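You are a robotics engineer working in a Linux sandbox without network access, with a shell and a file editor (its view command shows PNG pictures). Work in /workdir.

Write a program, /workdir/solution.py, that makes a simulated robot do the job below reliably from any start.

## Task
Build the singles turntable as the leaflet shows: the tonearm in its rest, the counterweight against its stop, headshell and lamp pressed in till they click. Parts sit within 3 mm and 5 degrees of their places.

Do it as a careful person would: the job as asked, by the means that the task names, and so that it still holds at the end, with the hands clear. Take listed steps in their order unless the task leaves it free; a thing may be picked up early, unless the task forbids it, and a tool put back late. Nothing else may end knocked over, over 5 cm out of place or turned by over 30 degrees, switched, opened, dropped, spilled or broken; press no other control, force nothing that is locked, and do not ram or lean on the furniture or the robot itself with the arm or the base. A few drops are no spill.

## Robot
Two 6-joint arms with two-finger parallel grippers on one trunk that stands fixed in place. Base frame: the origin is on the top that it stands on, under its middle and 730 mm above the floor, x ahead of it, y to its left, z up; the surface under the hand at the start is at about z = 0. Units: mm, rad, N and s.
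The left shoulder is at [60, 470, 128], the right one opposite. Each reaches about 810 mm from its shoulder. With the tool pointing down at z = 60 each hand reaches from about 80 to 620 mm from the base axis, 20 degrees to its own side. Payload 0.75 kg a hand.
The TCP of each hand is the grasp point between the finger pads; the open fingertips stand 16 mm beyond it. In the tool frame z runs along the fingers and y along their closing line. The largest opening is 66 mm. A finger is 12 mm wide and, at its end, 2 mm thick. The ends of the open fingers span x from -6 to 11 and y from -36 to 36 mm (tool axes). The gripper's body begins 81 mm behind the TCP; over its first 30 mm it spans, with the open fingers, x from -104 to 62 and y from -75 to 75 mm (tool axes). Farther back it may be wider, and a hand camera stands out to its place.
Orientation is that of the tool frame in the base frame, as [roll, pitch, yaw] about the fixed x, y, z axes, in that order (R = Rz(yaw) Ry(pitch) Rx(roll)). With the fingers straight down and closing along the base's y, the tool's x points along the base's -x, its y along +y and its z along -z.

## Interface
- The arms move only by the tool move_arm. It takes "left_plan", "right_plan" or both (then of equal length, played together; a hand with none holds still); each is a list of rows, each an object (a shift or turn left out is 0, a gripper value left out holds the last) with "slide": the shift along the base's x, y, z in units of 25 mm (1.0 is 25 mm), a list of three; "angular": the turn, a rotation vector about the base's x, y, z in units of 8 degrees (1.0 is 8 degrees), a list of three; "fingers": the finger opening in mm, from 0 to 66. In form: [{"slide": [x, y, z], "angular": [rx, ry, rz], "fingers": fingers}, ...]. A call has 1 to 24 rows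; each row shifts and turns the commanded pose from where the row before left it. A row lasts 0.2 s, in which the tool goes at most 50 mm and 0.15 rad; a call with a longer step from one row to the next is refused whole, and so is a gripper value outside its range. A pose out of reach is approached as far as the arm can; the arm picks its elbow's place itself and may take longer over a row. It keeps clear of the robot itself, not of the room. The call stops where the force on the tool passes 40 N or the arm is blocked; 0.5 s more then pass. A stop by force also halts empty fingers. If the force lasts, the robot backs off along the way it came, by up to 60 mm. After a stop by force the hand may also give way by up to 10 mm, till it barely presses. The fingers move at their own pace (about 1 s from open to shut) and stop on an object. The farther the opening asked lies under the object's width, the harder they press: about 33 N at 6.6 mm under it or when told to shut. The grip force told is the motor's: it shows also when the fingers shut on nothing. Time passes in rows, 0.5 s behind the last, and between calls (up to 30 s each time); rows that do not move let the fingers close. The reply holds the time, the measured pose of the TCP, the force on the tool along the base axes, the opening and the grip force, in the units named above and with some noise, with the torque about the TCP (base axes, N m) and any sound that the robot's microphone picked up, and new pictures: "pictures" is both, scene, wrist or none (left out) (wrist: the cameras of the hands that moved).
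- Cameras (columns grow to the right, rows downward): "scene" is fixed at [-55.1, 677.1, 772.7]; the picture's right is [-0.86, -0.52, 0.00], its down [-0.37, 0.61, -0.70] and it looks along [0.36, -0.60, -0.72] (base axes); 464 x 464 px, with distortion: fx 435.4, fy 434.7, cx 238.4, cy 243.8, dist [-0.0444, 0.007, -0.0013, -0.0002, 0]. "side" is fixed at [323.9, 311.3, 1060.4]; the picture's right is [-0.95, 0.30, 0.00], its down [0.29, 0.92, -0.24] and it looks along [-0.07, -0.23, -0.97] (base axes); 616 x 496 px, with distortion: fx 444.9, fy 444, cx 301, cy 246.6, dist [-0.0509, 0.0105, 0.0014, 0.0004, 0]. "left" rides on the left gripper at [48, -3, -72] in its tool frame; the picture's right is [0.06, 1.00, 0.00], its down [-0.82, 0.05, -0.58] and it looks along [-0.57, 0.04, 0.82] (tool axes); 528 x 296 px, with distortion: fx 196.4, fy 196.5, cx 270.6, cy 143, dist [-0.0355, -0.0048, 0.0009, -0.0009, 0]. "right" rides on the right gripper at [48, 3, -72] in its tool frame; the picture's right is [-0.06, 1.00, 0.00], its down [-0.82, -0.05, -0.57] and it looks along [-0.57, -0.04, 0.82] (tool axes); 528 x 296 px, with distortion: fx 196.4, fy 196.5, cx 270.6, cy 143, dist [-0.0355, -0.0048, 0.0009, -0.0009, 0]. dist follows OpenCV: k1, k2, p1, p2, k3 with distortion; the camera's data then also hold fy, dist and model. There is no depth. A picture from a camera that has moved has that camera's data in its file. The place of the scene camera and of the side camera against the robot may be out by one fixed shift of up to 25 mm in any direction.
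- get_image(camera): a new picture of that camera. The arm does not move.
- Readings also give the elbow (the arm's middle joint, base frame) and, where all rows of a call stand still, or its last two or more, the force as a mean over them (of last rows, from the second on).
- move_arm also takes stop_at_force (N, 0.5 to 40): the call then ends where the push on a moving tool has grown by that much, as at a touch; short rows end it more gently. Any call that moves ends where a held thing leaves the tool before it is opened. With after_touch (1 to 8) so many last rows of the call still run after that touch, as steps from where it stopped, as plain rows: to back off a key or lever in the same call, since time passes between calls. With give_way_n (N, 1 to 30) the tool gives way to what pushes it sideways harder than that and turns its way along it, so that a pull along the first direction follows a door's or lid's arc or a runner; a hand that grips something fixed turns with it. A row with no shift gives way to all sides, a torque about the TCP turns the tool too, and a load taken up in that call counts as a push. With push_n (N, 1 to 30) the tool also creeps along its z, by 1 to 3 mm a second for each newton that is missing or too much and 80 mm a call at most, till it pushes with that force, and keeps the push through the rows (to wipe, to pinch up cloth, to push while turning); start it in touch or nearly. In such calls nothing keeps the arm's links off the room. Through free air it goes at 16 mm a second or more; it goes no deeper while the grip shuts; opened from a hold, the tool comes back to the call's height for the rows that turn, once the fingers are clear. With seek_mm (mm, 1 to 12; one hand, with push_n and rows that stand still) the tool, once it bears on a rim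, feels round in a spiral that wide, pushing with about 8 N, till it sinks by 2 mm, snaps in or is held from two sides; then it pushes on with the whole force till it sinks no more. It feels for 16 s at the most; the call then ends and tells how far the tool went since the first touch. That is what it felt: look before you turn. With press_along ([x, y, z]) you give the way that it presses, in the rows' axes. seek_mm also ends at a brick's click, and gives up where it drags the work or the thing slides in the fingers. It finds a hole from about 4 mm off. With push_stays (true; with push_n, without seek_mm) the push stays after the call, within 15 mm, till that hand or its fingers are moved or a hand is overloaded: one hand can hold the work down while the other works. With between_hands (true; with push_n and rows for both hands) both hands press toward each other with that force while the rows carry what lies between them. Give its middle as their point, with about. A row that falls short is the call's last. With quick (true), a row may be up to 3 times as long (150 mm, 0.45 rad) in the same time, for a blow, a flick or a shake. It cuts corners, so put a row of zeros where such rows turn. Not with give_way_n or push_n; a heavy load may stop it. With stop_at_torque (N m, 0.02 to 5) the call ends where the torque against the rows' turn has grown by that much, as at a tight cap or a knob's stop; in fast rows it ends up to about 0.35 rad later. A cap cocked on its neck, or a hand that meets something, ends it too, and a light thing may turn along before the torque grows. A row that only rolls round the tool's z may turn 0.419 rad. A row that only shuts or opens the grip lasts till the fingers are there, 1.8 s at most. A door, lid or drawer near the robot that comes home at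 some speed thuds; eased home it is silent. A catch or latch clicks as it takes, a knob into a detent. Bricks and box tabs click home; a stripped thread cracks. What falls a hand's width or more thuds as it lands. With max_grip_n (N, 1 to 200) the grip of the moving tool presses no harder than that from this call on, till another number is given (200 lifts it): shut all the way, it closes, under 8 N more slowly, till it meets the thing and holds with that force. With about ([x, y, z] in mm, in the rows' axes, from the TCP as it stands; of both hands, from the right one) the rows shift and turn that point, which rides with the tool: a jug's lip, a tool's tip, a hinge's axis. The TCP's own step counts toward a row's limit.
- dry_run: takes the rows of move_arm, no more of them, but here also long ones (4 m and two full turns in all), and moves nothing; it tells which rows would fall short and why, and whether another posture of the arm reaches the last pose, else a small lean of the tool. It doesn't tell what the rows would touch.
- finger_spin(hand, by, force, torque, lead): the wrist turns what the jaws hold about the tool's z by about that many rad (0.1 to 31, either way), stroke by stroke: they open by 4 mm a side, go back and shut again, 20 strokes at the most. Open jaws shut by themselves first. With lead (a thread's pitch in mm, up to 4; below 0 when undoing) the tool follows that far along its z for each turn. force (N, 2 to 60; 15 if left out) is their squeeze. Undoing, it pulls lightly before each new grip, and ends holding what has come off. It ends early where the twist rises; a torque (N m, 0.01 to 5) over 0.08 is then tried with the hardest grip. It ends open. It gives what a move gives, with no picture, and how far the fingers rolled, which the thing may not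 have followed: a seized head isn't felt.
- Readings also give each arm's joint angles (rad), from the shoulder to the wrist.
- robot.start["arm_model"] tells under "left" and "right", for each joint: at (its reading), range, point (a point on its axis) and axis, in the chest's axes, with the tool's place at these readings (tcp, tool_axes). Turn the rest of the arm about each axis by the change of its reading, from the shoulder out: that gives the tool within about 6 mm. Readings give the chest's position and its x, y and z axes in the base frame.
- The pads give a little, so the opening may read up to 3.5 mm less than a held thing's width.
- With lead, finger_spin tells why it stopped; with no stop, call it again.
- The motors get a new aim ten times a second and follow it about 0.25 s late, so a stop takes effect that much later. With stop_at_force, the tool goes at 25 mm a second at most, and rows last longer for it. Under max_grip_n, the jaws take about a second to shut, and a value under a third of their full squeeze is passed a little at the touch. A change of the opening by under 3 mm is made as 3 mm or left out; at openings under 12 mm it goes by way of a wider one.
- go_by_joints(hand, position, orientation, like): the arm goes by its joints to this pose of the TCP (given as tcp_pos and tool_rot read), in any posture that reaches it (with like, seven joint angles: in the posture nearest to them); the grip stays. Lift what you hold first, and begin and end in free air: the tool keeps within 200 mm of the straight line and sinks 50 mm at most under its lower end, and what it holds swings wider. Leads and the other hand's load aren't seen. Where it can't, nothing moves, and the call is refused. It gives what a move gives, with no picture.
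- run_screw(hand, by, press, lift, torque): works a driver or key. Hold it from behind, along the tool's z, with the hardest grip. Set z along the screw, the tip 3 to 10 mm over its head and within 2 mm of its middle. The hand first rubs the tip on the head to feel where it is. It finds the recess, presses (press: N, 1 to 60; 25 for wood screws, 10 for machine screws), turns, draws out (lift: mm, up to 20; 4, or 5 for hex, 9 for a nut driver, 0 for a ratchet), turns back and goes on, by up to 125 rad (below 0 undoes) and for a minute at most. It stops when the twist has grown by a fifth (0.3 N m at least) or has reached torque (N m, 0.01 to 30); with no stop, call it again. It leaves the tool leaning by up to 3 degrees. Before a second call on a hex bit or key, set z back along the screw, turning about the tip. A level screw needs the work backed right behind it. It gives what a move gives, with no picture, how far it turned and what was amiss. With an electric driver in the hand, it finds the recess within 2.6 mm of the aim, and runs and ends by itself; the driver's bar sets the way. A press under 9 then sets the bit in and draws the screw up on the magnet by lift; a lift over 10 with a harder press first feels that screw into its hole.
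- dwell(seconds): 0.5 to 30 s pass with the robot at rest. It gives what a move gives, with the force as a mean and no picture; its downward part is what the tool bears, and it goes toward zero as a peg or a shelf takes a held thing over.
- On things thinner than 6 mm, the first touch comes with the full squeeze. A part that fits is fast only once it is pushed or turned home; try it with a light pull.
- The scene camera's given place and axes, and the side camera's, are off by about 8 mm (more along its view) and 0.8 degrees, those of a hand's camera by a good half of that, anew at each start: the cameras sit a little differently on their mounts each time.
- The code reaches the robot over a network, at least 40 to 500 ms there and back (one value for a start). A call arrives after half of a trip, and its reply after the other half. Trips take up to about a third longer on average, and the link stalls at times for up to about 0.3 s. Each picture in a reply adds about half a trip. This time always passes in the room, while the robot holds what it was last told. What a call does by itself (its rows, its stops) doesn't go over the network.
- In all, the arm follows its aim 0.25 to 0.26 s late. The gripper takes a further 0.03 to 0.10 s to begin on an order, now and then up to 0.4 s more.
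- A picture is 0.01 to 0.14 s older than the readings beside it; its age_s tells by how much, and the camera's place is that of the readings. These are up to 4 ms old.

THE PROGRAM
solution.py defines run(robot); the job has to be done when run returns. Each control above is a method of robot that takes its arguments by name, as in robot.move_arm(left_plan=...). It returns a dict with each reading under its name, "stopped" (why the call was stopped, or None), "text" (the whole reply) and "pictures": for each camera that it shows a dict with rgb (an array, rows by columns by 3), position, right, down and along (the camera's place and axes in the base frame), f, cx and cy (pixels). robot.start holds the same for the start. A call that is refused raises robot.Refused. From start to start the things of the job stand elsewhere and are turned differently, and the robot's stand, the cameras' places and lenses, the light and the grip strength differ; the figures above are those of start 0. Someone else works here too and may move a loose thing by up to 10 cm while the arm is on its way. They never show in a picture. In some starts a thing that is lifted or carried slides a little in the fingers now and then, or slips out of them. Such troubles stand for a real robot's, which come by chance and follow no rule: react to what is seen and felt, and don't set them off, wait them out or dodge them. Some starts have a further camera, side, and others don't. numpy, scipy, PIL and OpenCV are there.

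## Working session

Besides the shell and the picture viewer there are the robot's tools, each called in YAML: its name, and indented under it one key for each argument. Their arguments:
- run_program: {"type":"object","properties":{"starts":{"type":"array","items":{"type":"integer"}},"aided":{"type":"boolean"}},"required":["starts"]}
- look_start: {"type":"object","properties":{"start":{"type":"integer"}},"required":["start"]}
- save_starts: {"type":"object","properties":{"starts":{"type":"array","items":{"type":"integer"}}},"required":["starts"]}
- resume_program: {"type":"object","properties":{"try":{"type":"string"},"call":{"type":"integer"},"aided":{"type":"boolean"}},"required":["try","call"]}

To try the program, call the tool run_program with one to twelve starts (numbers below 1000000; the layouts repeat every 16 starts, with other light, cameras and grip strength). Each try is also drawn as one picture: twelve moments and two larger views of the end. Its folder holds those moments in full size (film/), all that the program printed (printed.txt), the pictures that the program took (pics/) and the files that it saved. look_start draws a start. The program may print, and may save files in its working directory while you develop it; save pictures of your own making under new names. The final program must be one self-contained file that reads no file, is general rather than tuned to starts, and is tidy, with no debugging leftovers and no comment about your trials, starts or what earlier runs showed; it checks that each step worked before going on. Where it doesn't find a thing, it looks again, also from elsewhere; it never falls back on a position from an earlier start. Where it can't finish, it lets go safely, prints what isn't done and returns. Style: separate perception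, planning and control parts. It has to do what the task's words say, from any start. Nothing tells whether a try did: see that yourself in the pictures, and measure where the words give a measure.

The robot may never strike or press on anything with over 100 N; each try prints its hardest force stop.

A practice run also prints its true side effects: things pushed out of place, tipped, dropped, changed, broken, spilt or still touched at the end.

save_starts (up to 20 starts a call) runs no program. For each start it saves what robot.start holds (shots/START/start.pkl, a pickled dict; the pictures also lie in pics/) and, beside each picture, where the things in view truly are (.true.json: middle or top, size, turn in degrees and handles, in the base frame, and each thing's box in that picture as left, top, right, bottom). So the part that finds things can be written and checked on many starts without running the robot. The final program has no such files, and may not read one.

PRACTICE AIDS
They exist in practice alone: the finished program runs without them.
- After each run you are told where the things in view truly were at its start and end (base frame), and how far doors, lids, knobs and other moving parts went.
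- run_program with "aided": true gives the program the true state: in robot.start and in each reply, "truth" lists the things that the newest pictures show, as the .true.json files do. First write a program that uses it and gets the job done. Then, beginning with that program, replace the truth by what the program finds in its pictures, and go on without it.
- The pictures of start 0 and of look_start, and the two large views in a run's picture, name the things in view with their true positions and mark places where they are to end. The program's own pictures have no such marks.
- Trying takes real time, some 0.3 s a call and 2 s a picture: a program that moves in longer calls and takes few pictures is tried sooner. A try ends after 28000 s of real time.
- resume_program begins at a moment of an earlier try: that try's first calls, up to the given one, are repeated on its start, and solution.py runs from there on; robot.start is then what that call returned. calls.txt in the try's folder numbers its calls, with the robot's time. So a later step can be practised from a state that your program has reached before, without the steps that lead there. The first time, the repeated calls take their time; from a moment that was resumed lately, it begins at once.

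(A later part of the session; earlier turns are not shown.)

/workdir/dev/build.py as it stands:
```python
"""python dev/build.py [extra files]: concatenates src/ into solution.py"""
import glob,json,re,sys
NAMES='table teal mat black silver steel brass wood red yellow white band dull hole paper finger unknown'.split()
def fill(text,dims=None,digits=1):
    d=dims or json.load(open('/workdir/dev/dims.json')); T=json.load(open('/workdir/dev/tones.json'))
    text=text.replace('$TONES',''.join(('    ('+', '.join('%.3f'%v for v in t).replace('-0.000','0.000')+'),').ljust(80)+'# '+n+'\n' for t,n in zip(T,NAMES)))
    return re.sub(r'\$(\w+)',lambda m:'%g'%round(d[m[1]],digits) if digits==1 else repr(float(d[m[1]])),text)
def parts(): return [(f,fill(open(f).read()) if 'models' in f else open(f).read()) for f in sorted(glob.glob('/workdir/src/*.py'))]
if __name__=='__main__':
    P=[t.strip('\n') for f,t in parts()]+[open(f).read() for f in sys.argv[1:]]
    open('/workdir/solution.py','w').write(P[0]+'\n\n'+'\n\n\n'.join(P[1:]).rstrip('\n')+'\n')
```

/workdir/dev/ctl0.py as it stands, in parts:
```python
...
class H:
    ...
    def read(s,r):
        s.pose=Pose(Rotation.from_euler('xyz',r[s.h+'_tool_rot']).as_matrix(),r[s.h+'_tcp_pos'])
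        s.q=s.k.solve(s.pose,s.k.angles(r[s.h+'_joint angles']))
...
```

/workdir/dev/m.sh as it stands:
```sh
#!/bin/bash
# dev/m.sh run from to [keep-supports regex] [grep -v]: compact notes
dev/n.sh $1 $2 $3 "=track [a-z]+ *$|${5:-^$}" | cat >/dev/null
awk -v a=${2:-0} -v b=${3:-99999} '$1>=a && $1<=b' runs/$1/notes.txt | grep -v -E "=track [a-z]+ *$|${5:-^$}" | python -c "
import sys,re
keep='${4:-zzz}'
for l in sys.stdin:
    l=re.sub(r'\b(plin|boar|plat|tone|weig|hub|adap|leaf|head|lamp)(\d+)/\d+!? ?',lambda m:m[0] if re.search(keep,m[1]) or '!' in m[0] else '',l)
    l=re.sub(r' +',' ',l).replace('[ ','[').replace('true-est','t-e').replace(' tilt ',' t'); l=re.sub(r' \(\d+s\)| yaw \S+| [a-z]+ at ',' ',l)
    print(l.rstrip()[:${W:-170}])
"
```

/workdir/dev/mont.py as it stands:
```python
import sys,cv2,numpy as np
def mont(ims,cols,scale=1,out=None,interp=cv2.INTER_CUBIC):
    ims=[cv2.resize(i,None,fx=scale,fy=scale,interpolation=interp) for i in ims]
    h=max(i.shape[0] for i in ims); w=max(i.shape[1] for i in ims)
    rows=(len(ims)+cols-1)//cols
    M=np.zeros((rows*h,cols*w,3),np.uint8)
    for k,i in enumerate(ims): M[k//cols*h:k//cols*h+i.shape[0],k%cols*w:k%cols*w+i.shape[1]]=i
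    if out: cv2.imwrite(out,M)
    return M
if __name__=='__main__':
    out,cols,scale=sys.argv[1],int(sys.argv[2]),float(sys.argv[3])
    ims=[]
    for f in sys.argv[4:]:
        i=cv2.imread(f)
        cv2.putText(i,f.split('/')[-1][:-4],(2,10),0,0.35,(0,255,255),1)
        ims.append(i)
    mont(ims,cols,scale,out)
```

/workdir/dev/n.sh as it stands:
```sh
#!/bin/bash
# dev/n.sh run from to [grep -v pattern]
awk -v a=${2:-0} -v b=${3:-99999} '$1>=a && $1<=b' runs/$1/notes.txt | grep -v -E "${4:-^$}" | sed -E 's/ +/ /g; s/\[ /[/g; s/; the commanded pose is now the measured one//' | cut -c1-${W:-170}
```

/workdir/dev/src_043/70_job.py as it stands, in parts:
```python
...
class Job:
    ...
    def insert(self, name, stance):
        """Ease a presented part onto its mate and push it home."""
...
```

```bash
cd /workdir && W=180 dev/m.sh 048_start1080 20 90 | head -70; cat dev/plain.py | head -60
```

```text
 24 =sight plinth [m3307 s0.61/1320 o1.6] [m3306 s0.61/1320 o1.6] [m3305 s0.61/1320 o1.6] 10s
 24 =sight board [m2234 s0.74/363 o2.4] [m1740 s0.57/395 o1.9] [m1740 s0.57/395 o1.9] 8s
 24 =sight leaflet [m828 s0.78/43 o0.7] [m828 s0.78/42 o0.7] [m827 s0.78/42 o0.7] 7s
 24 =sight platter [m359 s0.61/950 o0.7] [m5 s0.58/244 o0.4] [m-39 s0.00/0 o2.3] 9s
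 24 =sight hub [m-9 s0.53/6 o0.1] [m-18 s0.57/5 o0.1] [m-18 s0.57/5 o0.1] 6s
 24 =sight adapter [m102 s0.71/185 o0.8] [m101 s0.70/183 o0.8] [m100 s0.70/182 o0.8] 7s
 24 =sight lamp [m63 s0.67/206 o0.6] [m39 s0.60/208 o-0.4] [m39 s0.60/208 o-0.4] 7s
 24 locate plinth
 26 =sight tonearm [m-6 s0.29/42 o-1.6] [m-6 s0.28/41 o-1.6] [m-6 s0.28/41 o-1.6]
 26 =look left tone8/45!
 28 =sight tonearm [m-14 s0.13/38 o-1.8] [m-14 s0.13/38 o-1.8] [m-15 s0.12/39 o-1.8]
 28 =look left tone7/39!
 28 =sight plinth [m1327 s0.76/243 o2.2] [m1327 s0.76/243 o2.2] [m1326 s0.76/242 o2.2]
 28 =locate plinth [323.9 47.4 53.3] t0.0 t-e [1.1 2.6 0.7] t0
 28 fit tonearm
 28 locate tonearm
 32 =look right
 34 =look right
 34 =sight tonearm [m-2 s0.46/70 o-0.3] [m-13 s0.51/61 o-0.3] [m-20 s0.34/57 o-0.6]
 36 =look right
 38 =look right
 40 =look right
 40 =sight tonearm [m92 s0.62/237 o0.5] [m91 s0.62/238 o0.5] [m91 s0.62/236 o0.5]
 42 =track lamp [373.3 -224.4 25.6]
 42 =look right
 45 =look right
 45 =sight tonearm [m216 s0.62/263 o0.9] [m207 s0.58/264 o0.9] [m136 s0.51/270 o0.5]
 45 =locate tonearm [447. -232.1 29.5] t10.5 t-e [4. 5.1 0.5] t101
 45 =sits tonearm False aside 215.0 short -72.3 t10.5 [447. -232.1 29.5] t10.5 t-e [4. 5.1 0.5] t101
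 45 take tonearm
 45 =choose_grip tonearm <right w8.4 d11 lean20 op17 c4.1>
 45 grasp tonearm
 49 =look right
 51 =look right
 54 =home_in right 0.71
 55 =grasp tonearm [22.2 0. 43.8] gap 7.8
 57 =look right | held [22.9 -0.1 42.3] ax [9.4 0.4 -56.5] gap 7.8 | [446.9 -232.7 73.1] t10.7 t-e [5.1 5.7 -0.1] t101
 57 =take tonearm [446.9 -232.7 73.1] t10.7 t-e [5.1 5.7 -0.1] t101
 57 =make_ready tonearm <right w8.4 d11 lean9 op26 c0.5>
 57 present tonearm
 59 =look right | held [23.1 -0.2 42.1] ax [9.1 0.5 -56.6] gap 7.8 | [353.7 -57.9 132.3] t0.1 t-e [3.3 3.9 -1.3] t89
 61 =look right | held [23.1 -0.3 42.1] ax [9.2 0.8 -56.6] gap 7.8 | [354.1 -58. 121.9] t0.2 t-e [2.9 3. -0.9] t90
 66 =home_in right 1.23 9s
 66 =present tonearm aside 0.9 short 22.0 t0.1
 66 insert tonearm
 68 =press right 4N aside 0.4 short -0.4 t0.7 gap 7.8
 69 =look right | held [23.2 -0.5 41.8] ax [9.1 1.1 -56.6] gap 7.8 | [354.5 -57.7 92.2] t0.8 t-e [3.5 2.7 -1.2] t90
 70 =push right 7N off [-0.3 -0. -0.5] [0.2 -0.2 0.2] F[3.4, 5.9, 5.3] aside 0.6 short -0.2 t0.6
 71 =insert tonearm aside 0.8 short 0.8 t0.6
 71 release tonearm
 74 =look right
 74 =release tonearm aside 1.0 short -2.1 t0.7
 74 =sits tonearm True aside 1.0 short -2.1 t0.7 [353.6 -58.3 90.4] t0.7 t-e [3.4 3.3 0.6] t90
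 74 fit weight
 74 locate weight
 77 =look right
 79 =look right
 79 =sight weight [m221 s0.79/135 o2.4] [m214 s0.80/114 o2.4] [m212 s0.80/111 o2.4]
 79 =locate weight [459.9 -272.2 32.3] t92.5 t-e [5.1 6.2 -0.3] t90
 79 =sits weight False aside 224.7 short 38.8 t3.3 [459.9 -272.2 32.3] t92.5 t-e [5.1 6.2 -0.3] t90
 79 take weight
 79 =choose_grip weight <right w31.5 d8 lean0 op50 c0.1>
 79 grasp weight
 83 =look right
 85 =look right
 86 =home_in right 1.43
 87 =grasp weight [0.9 0. 4.7] gap 30.0
 89 =look right | held [0.7 -0. 4.7] ax [-57.3 -0.1 1.2] gap 30.0 | [459.2 -271.6 73.3] t91.9 t-e [4.8 5.6 -1.3] t89
 89 =take weight [459.2 -271.6 73.3] t91.9 t-e [4.8 5.6 -1.3] t89
 89 =make_ready weight <right w31.5 d8 lean15 op50 c0.6>
# a World and views rebuilt from the pictures of a run without a record (needs shots/START/start.pkl)
import sys; sys.path.insert(0,'/workdir/dev')
from core import *
class Plain:
    def __init__(s,run):
        s.run=run; st=pickle.load(open(f"shots/{run.split('start')[1]}/start.pkl",'rb'))
        class R:
            start=st; Refused=ValueError
            def go_by_joints(**k): raise ValueError
        s.A=Arms(R); s.W=World(s.A.linkages,s.A.mounts)
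        s.index=sorted(int(p.split('/')[-1].split('_')[0]) for p in glob.glob(f'runs/{run}/pics/*.png'))[4:]
    def view(s,i,gap=66.):
        p=glob.glob(f'runs/{s.run}/pics/{i:03d}_*.png')[0]; h=p.split('_')[-1][:-4]
        d=json.load(open(p[:-3]+'json')); d['rgb']=cv2.imread(p)[:,:,::-1]; pic=Picture(d)
        q=s.A.linkages[h].solve(pic.told@s.A.mounts[h].inv)
        v=View(h,pic,{h:Posture(q,gap),OTHER[h]:Posture(home(s.W,OTHER[h]),66.)}); v.tag=str(i); return v
    def survey(s):
        V=[s.view(i,25. if k%4==1 else 66.) for k,i in enumerate(s.index[:8])]
        class M: pass
        M.arms,M.world,M.lost=s.A,s.W,{}
        sc=Scout(M)
        def sweep():
            for h in ('right','left'):
                for v in V:
                    if v.hand==h: s.W.add_view(v)
                calibrate(s.W,h,[v for v in V if v.hand==h])
            return V
        sc.sweep=sweep; sc.survey(); return V
```

```bash
cd /workdir && echo '{}' > dev/cfg.json && python dev/build.py && cmp solution.py dev/solution_043.py && echo "solution.py == solution_043.py" && grep -n -E "open\(|pickle|truth|/workdir" solution.py; python -c "import ast;ast.parse(open('solution.py').read());print('parses')"
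```

```text
solution.py == solution_043.py
parses
```

run_program:
  starts: [1090,1091,1092,1093,1094,1095,1096,1097,1098,1099,1101,1103]
  aided: false

```text
start 1090: the program ran to its end; ended at 871 s after 357 calls; force stops 0; side effects: none; picture: runs/049_start1090/film.png
truly, at the start (base frame, mm): spoked platter middle [155.0, 270.0, 12.0], turned -92.0 degrees; spindle hub middle [442.0, -92.0, 39.0], turned 60.0 degrees; tonearm middle [324.0, -465.0, 45.0], turned -84.0 degrees; centre adapter middle [319.0, -230.0, 8.0], turned -167.0 degrees; counterweight middle [369.0, -391.0, 32.0], turned -84.0 degrees; headshell middle [228.0, -405.0, 35.0], turned -84.0 degrees; stylus lamp middle [268.0, -314.0, 23.0], turned -73.0 degrees; parts board middle [299.0, -393.0, 31.0], turned -84.0 degrees; turntable plinth middle [275.0, -50.0, 54.0], turned -90.0 degrees
truly, at the end (base frame, mm): spoked platter middle [280.0, -9.0, 66.0], turned -105.0 degrees; spindle hub middle [280.0, -10.0, 61.0], turned 76.0 degrees; tonearm middle [307.0, -155.0, 91.0], turned -90.0 degrees; centre adapter middle [280.0, -10.0, 86.0], turned 75.0 degrees; counterweight middle [376.0, -155.0, 101.0], turned 90.0 degrees; headshell middle [203.0, -156.0, 97.0], turned -90.0 degrees; stylus lamp middle [178.0, -85.0, 71.0], turned -177.0 degrees; parts board middle [299.0, -393.0, 31.0], turned -84.0 degrees
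Trouble: the weight has slipped out of the fingers.
The turntable is built.

start 1091: the program ran to its end; ended at 768 s after 332 calls; force stops 0; side effects: none; picture: runs/049_start1091/film.png
truly, at the start (base frame, mm): spoked platter middle [247.0, 395.0, 12.0], turned -104.0 degrees; spindle hub middle [495.0, 38.0, 39.0], turned -77.0 degrees; tonearm middle [333.0, -307.0, 45.0], turned -86.0 degrees; centre adapter middle [482.0, -122.0, 8.0], turned -91.0 degrees; counterweight middle [381.0, -234.0, 32.0], turned -86.0 degrees; headshell middle [240.0, -243.0, 35.0], turned -86.0 degrees; stylus lamp middle [270.0, -79.0, 8.0], turned -171.0 degrees; turntable plinth middle [325.0, 100.0, 54.0], turned -90.0 degrees; parts board middle [311.0, -233.0, 31.0], turned -86.0 degrees; turntable leaflet middle [664.0, 54.0, 133.0], turned -92.0 degrees
truly, at the end (base frame, mm): spoked platter middle [331.0, 141.0, 66.0], turned -134.0 degrees; spindle hub middle [330.0, 140.0, 61.0], turned -93.0 degrees; tonearm middle [358.0, -5.0, 91.0], turned -90.0 degrees; centre adapter middle [331.0, 141.0, 86.0], turned -74.0 degrees; counterweight middle [427.0, -5.0, 101.0], turned -90.0 degrees; headshell middle [254.0, -4.0, 97.0], turned -90.0 degrees; stylus lamp middle [228.0, 65.0, 71.0], turned -60.0 degrees; parts board middle [310.0, -234.0, 31.0], turned -86.0 degrees; turntable plinth middle [325.0, 100.0, 54.0], turned -90.0 degrees
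Trouble: the tonearm has slipped out of the fingers.
The turntable is built.

start 1092: the program ran to its end; ended at 773 s after 299 calls; force stops 0; side effects: none; picture: runs/049_start1092/film.png
truly, at the start (base frame, mm): spoked platter middle [334.0, 333.0, 12.0], turned -16.0 degrees; spindle hub middle [358.0, -218.0, 55.0], turned 4.0 degrees; tonearm middle [341.0, -366.0, 45.0], turned -98.0 degrees; centre adapter middle [216.0, -185.0, 17.0], turned -43.0 degrees; counterweight middle [402.0, -305.0, 32.0], turned -98.0 degrees; headshell middle [262.0, -285.0, 35.0], turned -98.0 degrees; stylus lamp middle [291.0, -246.0, 24.0], turned -144.0 degrees; turntable plinth middle [275.0, 50.0, 54.0], turned -90.0 degrees; parts board middle [334.0, -290.0, 31.0], turned -98.0 degrees; turntable leaflet middle [615.0, 52.0, 133.0], turned -91.0 degrees
truly, at the end (base frame, mm): spoked platter middle [280.0, 90.0, 66.0], turned -59.0 degrees; spindle hub middle [280.0, 90.0, 61.0], turned -130.0 degrees; tonearm middle [308.0, -55.0, 91.0], turned -90.0 degrees; centre adapter middle [280.0, 90.0, 86.0], turned -164.0 degrees; counterweight middle [376.0, -55.0, 101.0], turned -90.0 degrees; headshell middle [203.0, -56.0, 97.0], turned -90.0 degrees; stylus lamp middle [178.0, 15.0, 71.0], turned -101.0 degrees; parts board middle [334.0, -290.0, 31.0], turned -98.0 degrees
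The turntable is built.

start 1093: the program ran to its end; ended at 1065 s after 437 calls; force stops 0; side effects: none; picture: runs/049_start1093/film.png
truly, at the start (base frame, mm): spoked platter middle [289.0, 458.0, 12.0], turned -6.0 degrees; spindle hub middle [164.0, -204.0, 39.0], turned -75.0 degrees; tonearm middle [428.0, -312.0, 45.0], turned -79.0 degrees; centre adapter middle [282.0, -331.0, 18.0], turned -10.0 degrees; counterweight middle [466.0, -234.0, 32.0], turned -79.0 degrees; headshell middle [327.0, -259.0, 35.0], turned -79.0 degrees; stylus lamp middle [352.0, -196.0, 24.0], turned 23.0 degrees; turntable plinth middle [325.0, 100.0, 54.0], turned -90.0 degrees; parts board middle [397.0, -241.0, 31.0], turned -79.0 degrees; turntable leaflet middle [605.0, 133.0, 133.0], turned -95.0 degrees
truly, at the end (base frame, mm): spoked platter middle [330.0, 141.0, 66.0], turned -45.0 degrees; spindle hub middle [330.0, 140.0, 61.0], turned 161.0 degrees; tonearm middle [357.0, -5.0, 91.0], turned -90.0 degrees; centre adapter middle [330.0, 140.0, 86.0], turned -150.0 degrees; counterweight middle [426.0, -5.0, 101.0], turned -90.0 degrees; headshell middle [253.0, -4.0, 97.0], turned -90.0 degrees; stylus lamp middle [228.0, 65.0, 71.0], turned -144.0 degrees; parts board middle [396.0, -241.0, 31.0], turned -79.0 degrees; turntable plinth middle [325.0, 100.0, 54.0], turned -90.0 degrees
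The turntable is built.

start 1094: the program ran to its end; ended at 781 s after 337 calls; force stops 0; side effects: none; picture: runs/049_start1094/film.png
truly, at the start (base frame, mm): spoked platter middle [212.0, 316.0, 12.0], turned 175.0 degrees; spindle hub middle [330.0, -145.0, 39.0], turned 84.0 degrees; tonearm middle [190.0, -322.0, 45.0], turned -97.0 degrees; centre adapter middle [440.0, -221.0, 8.0], turned 130.0 degrees; counterweight middle [250.0, -259.0, 32.0], turned -97.0 degrees; headshell middle [110.0, -242.0, 35.0], turned -97.0 degrees; stylus lamp middle [140.0, -150.0, 24.0], turned -22.0 degrees; turntable plinth middle [275.0, 50.0, 54.0], turned -90.0 degrees; turntable leaflet middle [573.0, 126.0, 133.0], turned -95.0 degrees; parts board middle [181.0, -245.0, 31.0], turned -97.0 degrees
truly, at the end (base frame, mm): spoked platter middle [280.0, 90.0, 66.0], turned 106.0 degrees; spindle hub middle [280.0, 90.0, 61.0], turned 12.0 degrees; tonearm middle [306.0, -56.0, 91.0], turned -90.0 degrees; centre adapter middle [280.0, 90.0, 86.0], turned 176.0 degrees; counterweight middle [375.0, -56.0, 101.0], turned -90.0 degrees; headshell middle [202.0, -56.0, 97.0], turned -90.0 degrees; stylus lamp middle [177.0, 15.0, 71.0], turned -64.0 degrees; parts board middle [181.0, -245.0, 31.0], turned -97.0 degrees
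The turntable is built.

start 1095: the program ran to its end; ended at 742 s after 325 calls; force stops 0; side effects: none; picture: runs/049_start1095/film.png
truly, at the start (base frame, mm): spoked platter middle [240.0, 385.0, 12.0], turned 81.0 degrees; spindle hub middle [112.0, -300.0, 39.0], turned 65.0 degrees; tonearm middle [302.0, -349.0, 45.0], turned -77.0 degrees; centre adapter middle [391.0, -233.0, 17.0], turned 174.0 degrees; counterweight middle [338.0, -269.0, 32.0], turned -77.0 degrees; headshell middle [200.0, -301.0, 35.0], turned -77.0 degrees; stylus lamp middle [209.0, -175.0, 21.0], turned 106.0 degrees; turntable plinth middle [275.0, 50.0, 54.0], turned -90.0 degrees; turntable leaflet middle [544.0, 35.0, 133.0], turned -86.0 degrees; parts board middle [268.0, -280.0, 31.0], turned -77.0 degrees
truly, at the end (base frame, mm): spoked platter middle [280.0, 89.0, 66.0], turned 0.0 degrees; spindle hub middle [280.0, 90.0, 61.0], turned 162.0 degrees; tonearm middle [307.0, -55.0, 91.0], turned -90.0 degrees; centre adapter middle [280.0, 90.0, 86.0], turned -105.0 degrees; counterweight middle [376.0, -55.0, 101.0], turned -90.0 degrees; headshell middle [203.0, -56.0, 97.0], turned -90.0 degrees; stylus lamp middle [178.0, 15.0, 71.0], turned -176.0 degrees; parts board middle [268.0, -280.0, 31.0], turned -77.0 degrees
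Trouble: the hub has slipped out of the fingers.
The turntable is built.

start 1096: the program ran to its end; ended at 951 s after 377 calls; force stops 0; side effects: none; picture: runs/049_start1096/film.png
truly, at the start (base frame, mm): spoked platter middle [348.0, 411.0, 12.0], turned -10.0 degrees; spindle hub middle [168.0, -198.0, 39.0], turned -63.0 degrees; tonearm middle [410.0, -333.0, 45.0], turned -92.0 degrees; centre adapter middle [170.0, -12.0, 8.0], turned 4.0 degrees; counterweight middle [465.0, -266.0, 32.0], turned -92.0 degrees; headshell middle [324.0, -260.0, 35.0], turned -92.0 degrees; stylus lamp middle [361.0, -207.0, 24.0], turned -69.0 degrees; turntable plinth middle [325.0, 50.0, 54.0], turned -90.0 degrees; parts board middle [395.0, -257.0, 31.0], turned -92.0 degrees; turntable leaflet middle [655.0, -49.0, 133.0], turned -86.0 degrees
truly, at the end (base frame, mm): spoked platter middle [329.0, 90.0, 66.0], turned -45.0 degrees; spindle hub middle [330.0, 90.0, 61.0], turned 81.0 degrees; tonearm middle [357.0, -55.0, 91.0], turned -90.0 degrees; centre adapter middle [330.0, 91.0, 86.0], turned -42.0 degrees; counterweight middle [426.0, -55.0, 101.0], turned -86.0 degrees; headshell middle [253.0, -56.0, 97.0], turned -90.0 degrees; stylus lamp middle [228.0, 15.0, 71.0], turned -160.0 degrees; parts board middle [395.0, -258.0, 31.0], turned -92.0 degrees
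Trouble: the tonearm has slipped out of the fingers.
Trouble: the tonearm has shifted in the fingers.
Trouble: the weight has slipped out of the fingers.
Trouble: the weight is no longer where it was.
The turntable is built.

start 1097: the program ran to its end; ended at 868 s after 339 calls; force stops 0; side effects: none; picture: runs/049_start1097/film.png
truly, at the start (base frame, mm): spoked platter middle [238.0, 302.0, 12.0], turned 58.0 degrees; spindle hub middle [402.0, -424.0, 39.0], turned -104.0 degrees; tonearm middle [278.0, -386.0, 45.0], turned -105.0 degrees; centre adapter middle [419.0, -307.0, 17.0], turned -22.0 degrees; counterweight middle [347.0, -333.0, 32.0], turned -105.0 degrees; headshell middle [211.0, -295.0, 35.0], turned -105.0 degrees; stylus lamp middle [311.0, -168.0, 7.0], turned -47.0 degrees; parts board middle [281.0, -309.0, 31.0], turned -105.0 degrees; turntable plinth middle [275.0, 0.0, 54.0], turned -90.0 degrees
truly, at the end (base frame, mm): spoked platter middle [280.0, 40.0, 66.0], turned 31.0 degrees; spindle hub middle [280.0, 40.0, 61.0], turned -46.0 degrees; tonearm middle [307.0, -105.0, 91.0], turned -90.0 degrees; centre adapter middle [280.0, 40.0, 86.0], turned 48.0 degrees; counterweight middle [376.0, -105.0, 101.0], turned -90.0 degrees; headshell middle [203.0, -104.0, 97.0], turned -90.0 degrees; stylus lamp middle [178.0, -35.0, 71.0], turned -85.0 degrees; parts board middle [281.0, -309.0, 31.0], turned -105.0 degrees
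Trouble: the weight has shifted in the fingers.
The turntable is built.

start 1098: the program ran to its end; ended at 729 s after 299 calls; force stops 0; side effects: none; picture: runs/049_start1098/film.png
truly, at the start (base frame, mm): spoked platter middle [330.0, 376.0, 12.0], turned 8.0 degrees; spindle hub middle [364.0, -175.0, 36.0], turned -68.0 degrees; tonearm middle [267.0, -314.0, 45.0], turned -90.0 degrees; centre adapter middle [69.0, -117.0, 8.0], turned -46.0 degrees; counterweight middle [319.0, -245.0, 32.0], turned -90.0 degrees; headshell middle [177.0, -244.0, 35.0], turned -90.0 degrees; stylus lamp middle [214.0, -169.0, 23.0], turned -11.0 degrees; turntable plinth middle [225.0, 100.0, 54.0], turned -90.0 degrees; parts board middle [249.0, -239.0, 31.0], turned -90.0 degrees; turntable leaflet middle [557.0, 130.0, 133.0], turned -87.0 degrees
truly, at the end (base frame, mm): spoked platter middle [230.0, 140.0, 66.0], turned -59.0 degrees; spindle hub middle [230.0, 140.0, 61.0], turned -162.0 degrees; tonearm middle [257.0, -5.0, 91.0], turned -90.0 degrees; centre adapter middle [230.0, 140.0, 86.0], turned 14.0 degrees; counterweight middle [326.0, -5.0, 101.0], turned -90.0 degrees; headshell middle [153.0, -4.0, 97.0], turned -90.0 degrees; stylus lamp middle [128.0, 65.0, 71.0], turned 147.0 degrees; parts board middle [249.0, -239.0, 31.0], turned -90.0 degrees; turntable plinth middle [225.0, 100.0, 54.0], turned -90.0 degrees
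The turntable is built.

start 1099: the program ran to its end; ended at 943 s after 388 calls; force stops 0; side effects: none; picture: runs/049_start1099/film.png
truly, at the start (base frame, mm): spoked platter middle [290.0, 367.0, 12.0], turned 145.0 degrees; spindle hub middle [59.0, -223.0, 39.0], turned 5.0 degrees; tonearm middle [286.0, -391.0, 45.0], turned -81.0 degrees; centre adapter middle [394.0, -120.0, 8.0], turned 165.0 degrees; counterweight middle [328.0, -314.0, 32.0], turned -81.0 degrees; headshell middle [188.0, -335.0, 35.0], turned -81.0 degrees; stylus lamp middle [274.0, -193.0, 7.0], turned 98.0 degrees; turntable plinth middle [225.0, 0.0, 54.0], turned -90.0 degrees; turntable leaflet middle [555.0, -81.0, 133.0], turned -92.0 degrees; parts board middle [258.0, -319.0, 31.0], turned -81.0 degrees
truly, at the end (base frame, mm): spoked platter middle [230.0, 40.0, 66.0], turned 120.0 degrees; spindle hub middle [230.0, 40.0, 61.0], turned 40.0 degrees; tonearm middle [257.0, -105.0, 91.0], turned -90.0 degrees; centre adapter middle [230.0, 40.0, 86.0], turned 137.0 degrees; counterweight middle [326.0, -105.0, 101.0], turned -90.0 degrees; headshell middle [153.0, -104.0, 97.0], turned -90.0 degrees; stylus lamp middle [128.0, -35.0, 71.0], turned -47.0 degrees; parts board middle [258.0, -319.0, 31.0], turned -81.0 degrees
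Trouble: the lamp has shifted in the fingers.
The turntable is built.

start 1101: the program ran to its end; ended at 721 s after 339 calls; force stops 0; side effects: none; picture: runs/049_start1101/film.png
truly, at the start (base frame, mm): spoked platter middle [223.0, 260.0, 12.0], turned -115.0 degrees; spindle hub middle [336.0, -559.0, 39.0], turned 90.0 degrees; tonearm middle [343.0, -480.0, 45.0], turned -90.0 degrees; centre adapter middle [173.0, -313.0, 8.0], turned 59.0 degrees; counterweight middle [395.0, -411.0, 32.0], turned -90.0 degrees; headshell middle [254.0, -410.0, 35.0], turned -90.0 degrees; stylus lamp middle [308.0, -396.0, 24.0], turned -31.0 degrees; parts board middle [325.0, -405.0, 31.0], turned -90.0 degrees; turntable plinth middle [325.0, -100.0, 54.0], turned -90.0 degrees
truly, at the end (base frame, mm): spoked platter middle [330.0, -60.0, 66.0], turned -150.0 degrees; spindle hub middle [330.0, -60.0, 61.0], turned 149.0 degrees; tonearm middle [357.0, -205.0, 91.0], turned -90.0 degrees; centre adapter middle [329.0, -60.0, 86.0], turned 90.0 degrees; counterweight middle [426.0, -205.0, 101.0], turned -90.0 degrees; headshell middle [253.0, -205.0, 97.0], turned -90.0 degrees; stylus lamp middle [228.0, -135.0, 71.0], turned 131.0 degrees; parts board middle [325.0, -405.0, 31.0], turned -90.0 degrees; turntable plinth middle [325.0, -100.0, 54.0], turned -90.0 degrees
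The turntable is built.

start 1103: the program ran to its end; ended at 933 s after 381 calls; force stops 0; side effects: none; picture: runs/049_start1103/film.png
truly, at the start (base frame, mm): spoked platter middle [283.0, 293.0, 12.0], turned 163.0 degrees; spindle hub middle [328.0, -243.0, 41.0], turned -152.0 degrees; tonearm middle [364.0, -416.0, 45.0], turned -77.0 degrees; centre adapter middle [440.0, -224.0, 16.0], turned -149.0 degrees; counterweight middle [400.0, -337.0, 32.0], turned -77.0 degrees; headshell middle [261.0, -368.0, 35.0], turned -77.0 degrees; stylus lamp middle [216.0, -240.0, 7.0], turned -49.0 degrees; parts board middle [330.0, -347.0, 31.0], turned -77.0 degrees; turntable plinth middle [275.0, 0.0, 54.0], turned -90.0 degrees; turntable leaflet middle [570.0, 80.0, 133.0], turned -82.0 degrees
truly, at the end (base frame, mm): spoked platter middle [280.0, 41.0, 66.0], turned 120.0 degrees; spindle hub middle [280.0, 40.0, 61.0], turned 77.0 degrees; tonearm middle [307.0, -105.0, 91.0], turned -90.0 degrees; centre adapter middle [280.0, 40.0, 86.0], turned -119.0 degrees; counterweight middle [376.0, -105.0, 101.0], turned -90.0 degrees; headshell middle [203.0, -104.0, 97.0], turned -90.0 degrees; stylus lamp middle [178.0, -35.0, 71.0], turned 72.0 degrees; parts board middle [330.0, -347.0, 31.0], turned -77.0 degrees
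Trouble: the tonearm has shifted in the fingers.
The turntable is built.
```

View /workdir/runs/049_start1090/film.png

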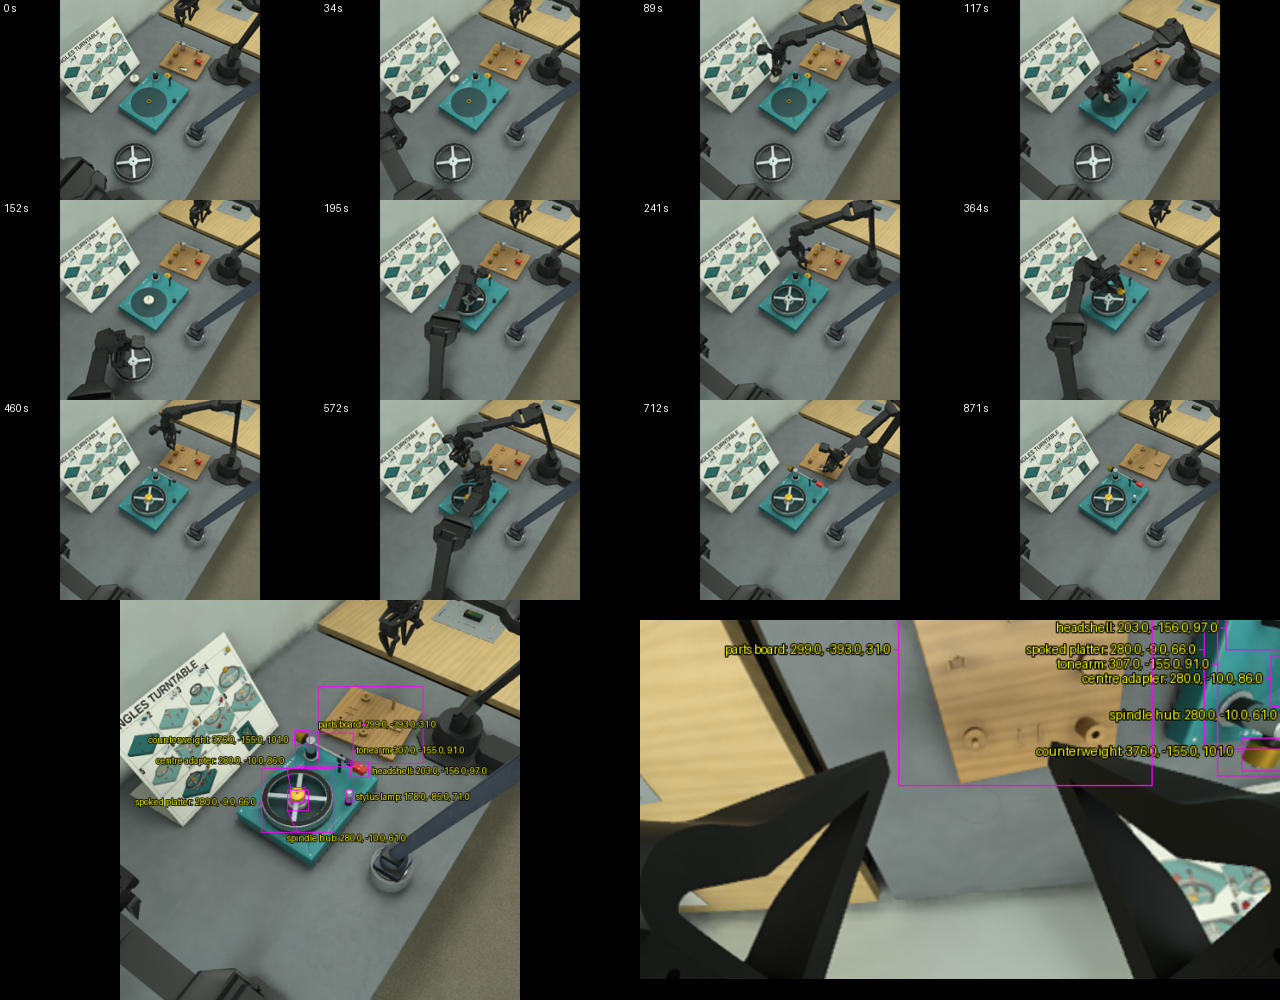

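```bash
cd /workdir && cat dev/p5.py; ls runs/049_start1090/pics | tr '\n' ' ' | cut -c1-1800; echo; ls runs/049_start1096/pics | tail -30 | tr '\n' ' '; grep -n "weight" src/20_models.py src/40_find.py
```

```text
# dev/p5.py run scale cols indices... : pictures of a run by their file index
import sys,glob,cv2; sys.path.insert(0,'/workdir/dev')
from mont import mont
run=sys.argv[1]; s=float(sys.argv[2]); ims=[]
for c in map(int,sys.argv[4:]):
    p=glob.glob(f'runs/{run}/pics/{c:03d}_*.png')[0]
    im=cv2.resize(cv2.imread(p),None,fx=s,fy=s,interpolation=cv2.INTER_AREA if s<1 else cv2.INTER_CUBIC); cv2.putText(im,p.split('/')[-1][:-4],(2,12),0,0.45,(0,255,255)); ims.append(im)
mont(ims,int(sys.argv[3]),1,'pics/m.png')
000_left.json 000_left.png 000_right.json 000_right.png 000_scene.json 000_scene.png 000_side.json 000_side.png 006_right.json 006_right.png 009_right.json 009_right.png 013_right.json 013_right.png 015_right.json 015_right.png 019_left.json 019_left.png 023_left.json 023_left.png 027_left.json 027_left.png 029_left.json 029_left.png 034_right.json 034_right.png 037_right.json 037_right.png 040_right.json 040_right.png 042_right.json 042_right.png 047_right.json 047_right.png 050_right.json 050_right.png 052_right.json 052_right.png 061_right.json 061_right.png 067_right.json 067_right.png 072_left.json 072_left.png 076_left.json 076_left.png 080_left.json 080_left.png 082_left.json 082_left.png 087_left.json 087_left.png 089_left.json 089_left.png 091_left.json 091_left.png 099_left.json 099_left.png 104_left.json 104_left.png 109_right.json 109_right.png 111_right.json 111_right.png 115_right.json 115_right.png 119_right.json 119_right.png 123_right.json 123_right.png 125_right.json 125_right.png 129_right.json 129_right.png 133_right.json 133_right.png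 137_left.json 137_left.png 139_left.json 139_left.png 146_left.json 146_left.png 152_left.json 152_left.png 154_left.json 154_left.png 159_left.json 159_left.png 165_left.json 165_left.png 169_right.json 169_right.png 171_right.json 171_right.png 175_right.json 175_right.png 177_right.json 177_right.png 182_right.json 182_right.png 184_right.json 184_right.png 186_right.json 186_right.png 195_right.json 195_right.png 200_right.json 200_right.png 204_right.json 204_right.png 206_right.json 206_right.png 210_right.json 210_right.png 212_right.json 212_right.png 218_right.json 218_right.png 224_right.json 224_right.png 226_right.json 226_right.png 228_right.json 228_right.png 231_right.json 231_right.png 234_right.json 23

360_right.json 360_right.png 363_left.json 363_left.png 368_right.json 368_right.png 374_right.json 374_right.png 381_right.json 381_right.png 388_right.json 388_right.png 392_right.json 392_right.png 395_right.json 395_right.png 407_right.json 407_right.png 409_right.json 409_right.png 411_right.json 411_right.png 413_right.json 413_right.png 416_right.json 416_right.png 419_left.json 419_left.png 421_left.json 421_left.png src/20_models.py:116:          "tonearm": TONEARM, "weight": WEIGHT, "headshell": HEADSHELL, "lamp": LAMP}
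src/20_models.py:120:           "weight": Pose(turn(Y, 90), (70, -6, 32)),
src/20_models.py:128:         "weight": ("tonearm", Pose(turn(Y, 90), TUBE + 30.5 * X)),
src/40_find.py:59:            weights = own * np.exp(broad / 3)
src/40_find.py:61:                sums = cv2.boxFilter(np.dstack([tones * weights[..., None], weights]), -1, (31, 31))
src/40_find.py:66:                weights = own * np.exp((broad + local) / 3)
src/40_find.py:242:    """The weight's ends look alike: take it to point as it last did, or else about as it will on its seat."""
src/40_find.py:243:    wanted = world.pose("weight").R[:, 2] if "weight" in world.parent else world.pose("plinth").R @ (X + 0.3 * Z)
src/40_find.py:255:    elif name == "weight":
```

```bash
cd /workdir && ls runs/049_start1090/pics/*.png | sed 's/.*\///' | awk -F_ '$1>200' | tr '\n' ' '; echo; ls runs/049_start1096/pics/*.png | sed 's/.*\///' | awk -F_ '$1>230' | tr '\n' ' '; echo; sed -n 90,135p src/20_models.py; sed -n 236,262p src/40_find.py
```

```text
204_right.png 206_right.png 210_right.png 212_right.png 218_right.png 224_right.png 226_right.png 228_right.png 231_right.png 234_right.png 236_right.png 238_right.png 242_right.png 244_right.png 250_right.png 252_right.png 256_left.png 260_right.png 267_right.png 270_right.png 273_right.png 275_right.png 278_right.png 280_right.png 285_right.png 288_right.png 290_right.png 296_right.png 301_right.png 309_right.png 312_right.png 316_right.png 319_right.png 321_right.png 328_right.png 331_right.png 334_left.png 338_right.png 344_right.png 349_right.png 356_right.png 359_right.png 362_right.png 374_right.png 376_right.png 378_right.png 380_right.png 382_right.png 384_right.png 386_right.png 388_right.png 392_right.png 394_right.png 397_right.png 
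231_right.png 234_right.png 237_right.png 241_right.png 243_right.png 252_right.png 254_right.png 256_right.png 258_right.png 261_right.png 265_right.png 267_right.png 269_right.png 271_right.png 273_right.png 277_right.png 279_right.png 281_right.png 286_right.png 289_right.png 292_left.png 295_right.png 303_right.png 306_right.png 309_right.png 311_right.png 315_right.png 317_right.png 322_right.png 324_right.png 326_right.png 333_right.png 341_right.png 344_right.png 346_right.png 351_right.png 353_right.png 357_right.png 360_right.png 363_left.png 368_right.png 374_right.png 381_right.png 388_right.png 392_right.png 395_right.png 407_right.png 409_right.png 411_right.png 413_right.png 416_right.png 419_left.png 421_left.png 
TONEARM = Shape([
    rod(Z, ORIGIN, 0, $Hh, $Hr, SILVER),
    rod(X, TUBE, $fr1, 0, $tubr, SILVER),
    rod(X, TUBE, $fr0, $fr1, $frr, BLACK),
    rod(X, TUBE, 9, $st1, $str, BLACK),
    rod(X, TUBE, $st1, $stub1, $stubr, STEEL)])

WEIGHT = Shape([
    rod(Z, ORIGIN, -$cwh, $cwh, $cwr, BRASS),
    hole(Z, $cwh * Z, $cwo),
    hole(-Z, -$cwh * Z, $cwo)], is_round=True)

HEADSHELL = Shape([
    box(($hs0, $hs1), (-$hsw, $hsw), ($hsz0, $hsz1), RED),
    box(($hb0, $hb1), (-$hbw, $hbw), ($hbz, $hsz0), RED),
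    rod(X, ORIGIN, $cl0, $cl1, $clr, BLACK),
    rod(X, ORIGIN, $cl1, $pl1, $plr, STEEL)])

LAMP = Shape([
    rod(Z, ORIGIN, 0, $l0, $lpr, STEEL),
    rod(Z, ORIGIN, $l0, $l1, $lr, SILVER),
    rod(Z, ORIGIN, $l1, $l2, $lbr, BAND),
    rod(Z, ORIGIN, $l2, $l3, $lr, SILVER),
    rod(Z, ORIGIN, $l3, $lL, $lr, SILVER, 1.0, $lcr)], is_round=True)

SHAPES = {"plinth": PLINTH, "board": BOARD, "leaflet": LEAFLET, "hub": HUB, "platter": PLATTER, "adapter": ADAPTER,
          "tonearm": TONEARM, "weight": WEIGHT, "headshell": HEADSHELL, "lamp": LAMP}

# Where the parts that have a cradle on the board lie in it.
CRADLES = {"tonearm": Pose(t=($tx, $ty, $th)),
           "weight": Pose(turn(Y, 90), (70, -6, 32)),
           "headshell": Pose(t=(-50.5, -5, 39.5))}

# What each part goes onto, and its pose in that thing's frame when it sits there.
SEATS = {"hub": ("plinth", Pose(t=BEARING - 22.4 * Z)),
         "platter": ("hub", Pose(t=30.7 * Z)),
         "adapter": ("platter", Pose(t=26.1 * Z)),
         "tonearm": ("plinth", Pose(t=PIVOT + 27.2 * Z)),
         "weight": ("tonearm", Pose(turn(Y, 90), TUBE + 30.5 * X)),
         "headshell": ("tonearm", Pose(t=TUBE - 121.3 * X)),
         "lamp": ("plinth", Pose(t=SOCKET + 2.4 * Z))}

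STOCKED_BOARD = Shape(BOARD.solids + [solid.placed(pose) for name, pose in CRADLES.items()
                                      for solid in SHAPES[name].solids])

# The middle of some parts' bulk on their z axis: turned over about it, such a part looks much the same.
    """The pose of a part that is turned over, as a list; that is empty unless it then looks much the same."""
    middle = Pose(t=BULK.get(name, 0) * Z)
    return [pose @ middle @ Pose(turn(X, 180)) @ middle.inv] if name in BULK else []


def same_way_round(world, pose):
    """The weight's ends look alike: take it to point as it last did, or else about as it will on its seat."""
    wanted = world.pose("weight").R[:, 2] if "weight" in world.parent else world.pose("plinth").R @ (X + 0.3 * Z)
    return pose if pose.R[:, 2] @ wanted > 0 else pose @ Pose(turn(X, 180))


def sight(world, name, views, near=None, within=np.inf, rounds=NEAR, known=()):
    """The likely poses of a thing that stands free somewhere in the views, the likeliest first."""
    shape = STOCKED_BOARD if name == "board" and name not in world.parent else SHAPES[name]
    evidence = [Evidence(world, view, shape, world.family(name)) for view in views]
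    seats = [seat for seat in berths(world, name) if near is not None and np.linalg.norm(seat.t - near) < 100]
    poses = guesses(shape, evidence, name in UPRIGHT, near, within, seats=seats) + seats
    if name == "platter":
        poses += guesses(shape, evidence, True, near, within, count=2)
    elif name == "weight":
        poses = [same_way_round(world, pose) for pose in poses]
    poses += [*known, world.pose(name)] if name in world.parent else known
    found = [weigh(world, name, pose, views, evidence, rounds) for pose in poses]
    for _ in range(2 if found and name in BULK else 0):
        best = max(found, key=lambda each: each.merit).world.pose(name)
        middle = Pose(t=best(BULK[name] * Z))
        level = middle @ Pose(swing(best.R[:, 2], Z)) @ middle.inv @ best
```

```bash
cd /workdir && python dev/p5.py 049_start1090 0.95 3 204 212 218 224 226 228 238 244 250 256 273 280 && python -c "
import cv2; im=cv2.imread('pics/m.png'); print(im.shape)"
```

```text
(1124, 1506, 3)
```

View /workdir/pics/m.png

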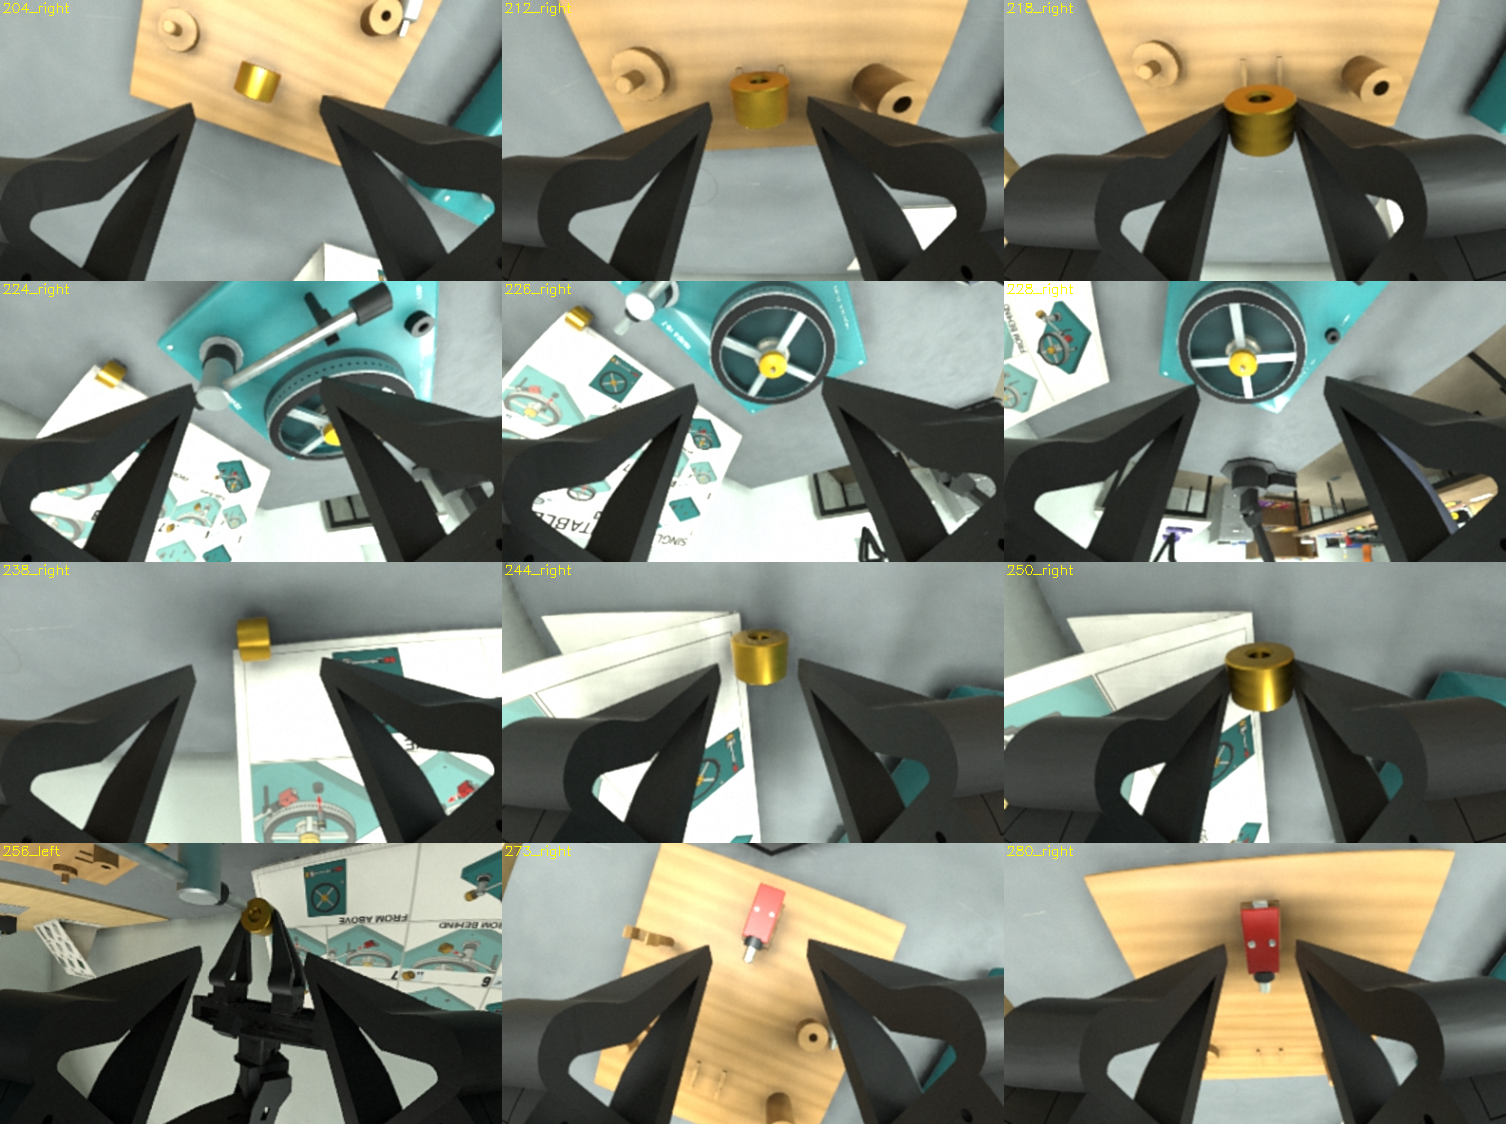

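```bash
cd /workdir && cat > dev/z1.py <<'E'
import sys,glob,cv2,numpy as np; sys.path.insert(0,'/workdir/dev')
from mont import mont
ims=[]
for spec in sys.argv[2:]:
    run,c=spec.split(':'); p=glob.glob(f'runs/*{run}/pics/{int(c):03d}_*.png'); p=sorted(p)[-1]
    im=cv2.imread(p); h=cv2.cvtColor(im,cv2.COLOR_BGR2HSV)
    m=((h[...,0]>12)&(h[...,0]<32)&(h[...,1]>170)&(h[...,2]>40)).astype(np.uint8)
    m=cv2.morphologyEx(m,cv2.MORPH_OPEN,np.ones((3,3))); n,l,st,ce=cv2.connectedComponentsWithStats(m)
    if n<2: continue
    k=1+np.argmax(st[1:,4]); x,y=ce[k]; r=50
    cr=cv2.getRectSubPix(im,(2*r,2*r),(float(x),float(y))); cr=cv2.resize(cr,None,fx=3.6,fy=3.6,interpolation=cv2.INTER_CUBIC)
    cv2.putText(cr,spec,(2,14),0,0.5,(255,0,255)); ims.append(cr)
mont(ims,int(sys.argv[1]),1,'pics/m.png')
E
python dev/z1.py 4 049_start1090:218 049_start1090:250 049_start1090:252 049_start1090:256 049_start1090:260 049_start1090:267 049_start1090:270 049_start1090:378 049_start1096:286 049_start1096:289 049_start1096:303 049_start1096:306
```

```text
(no output)
```

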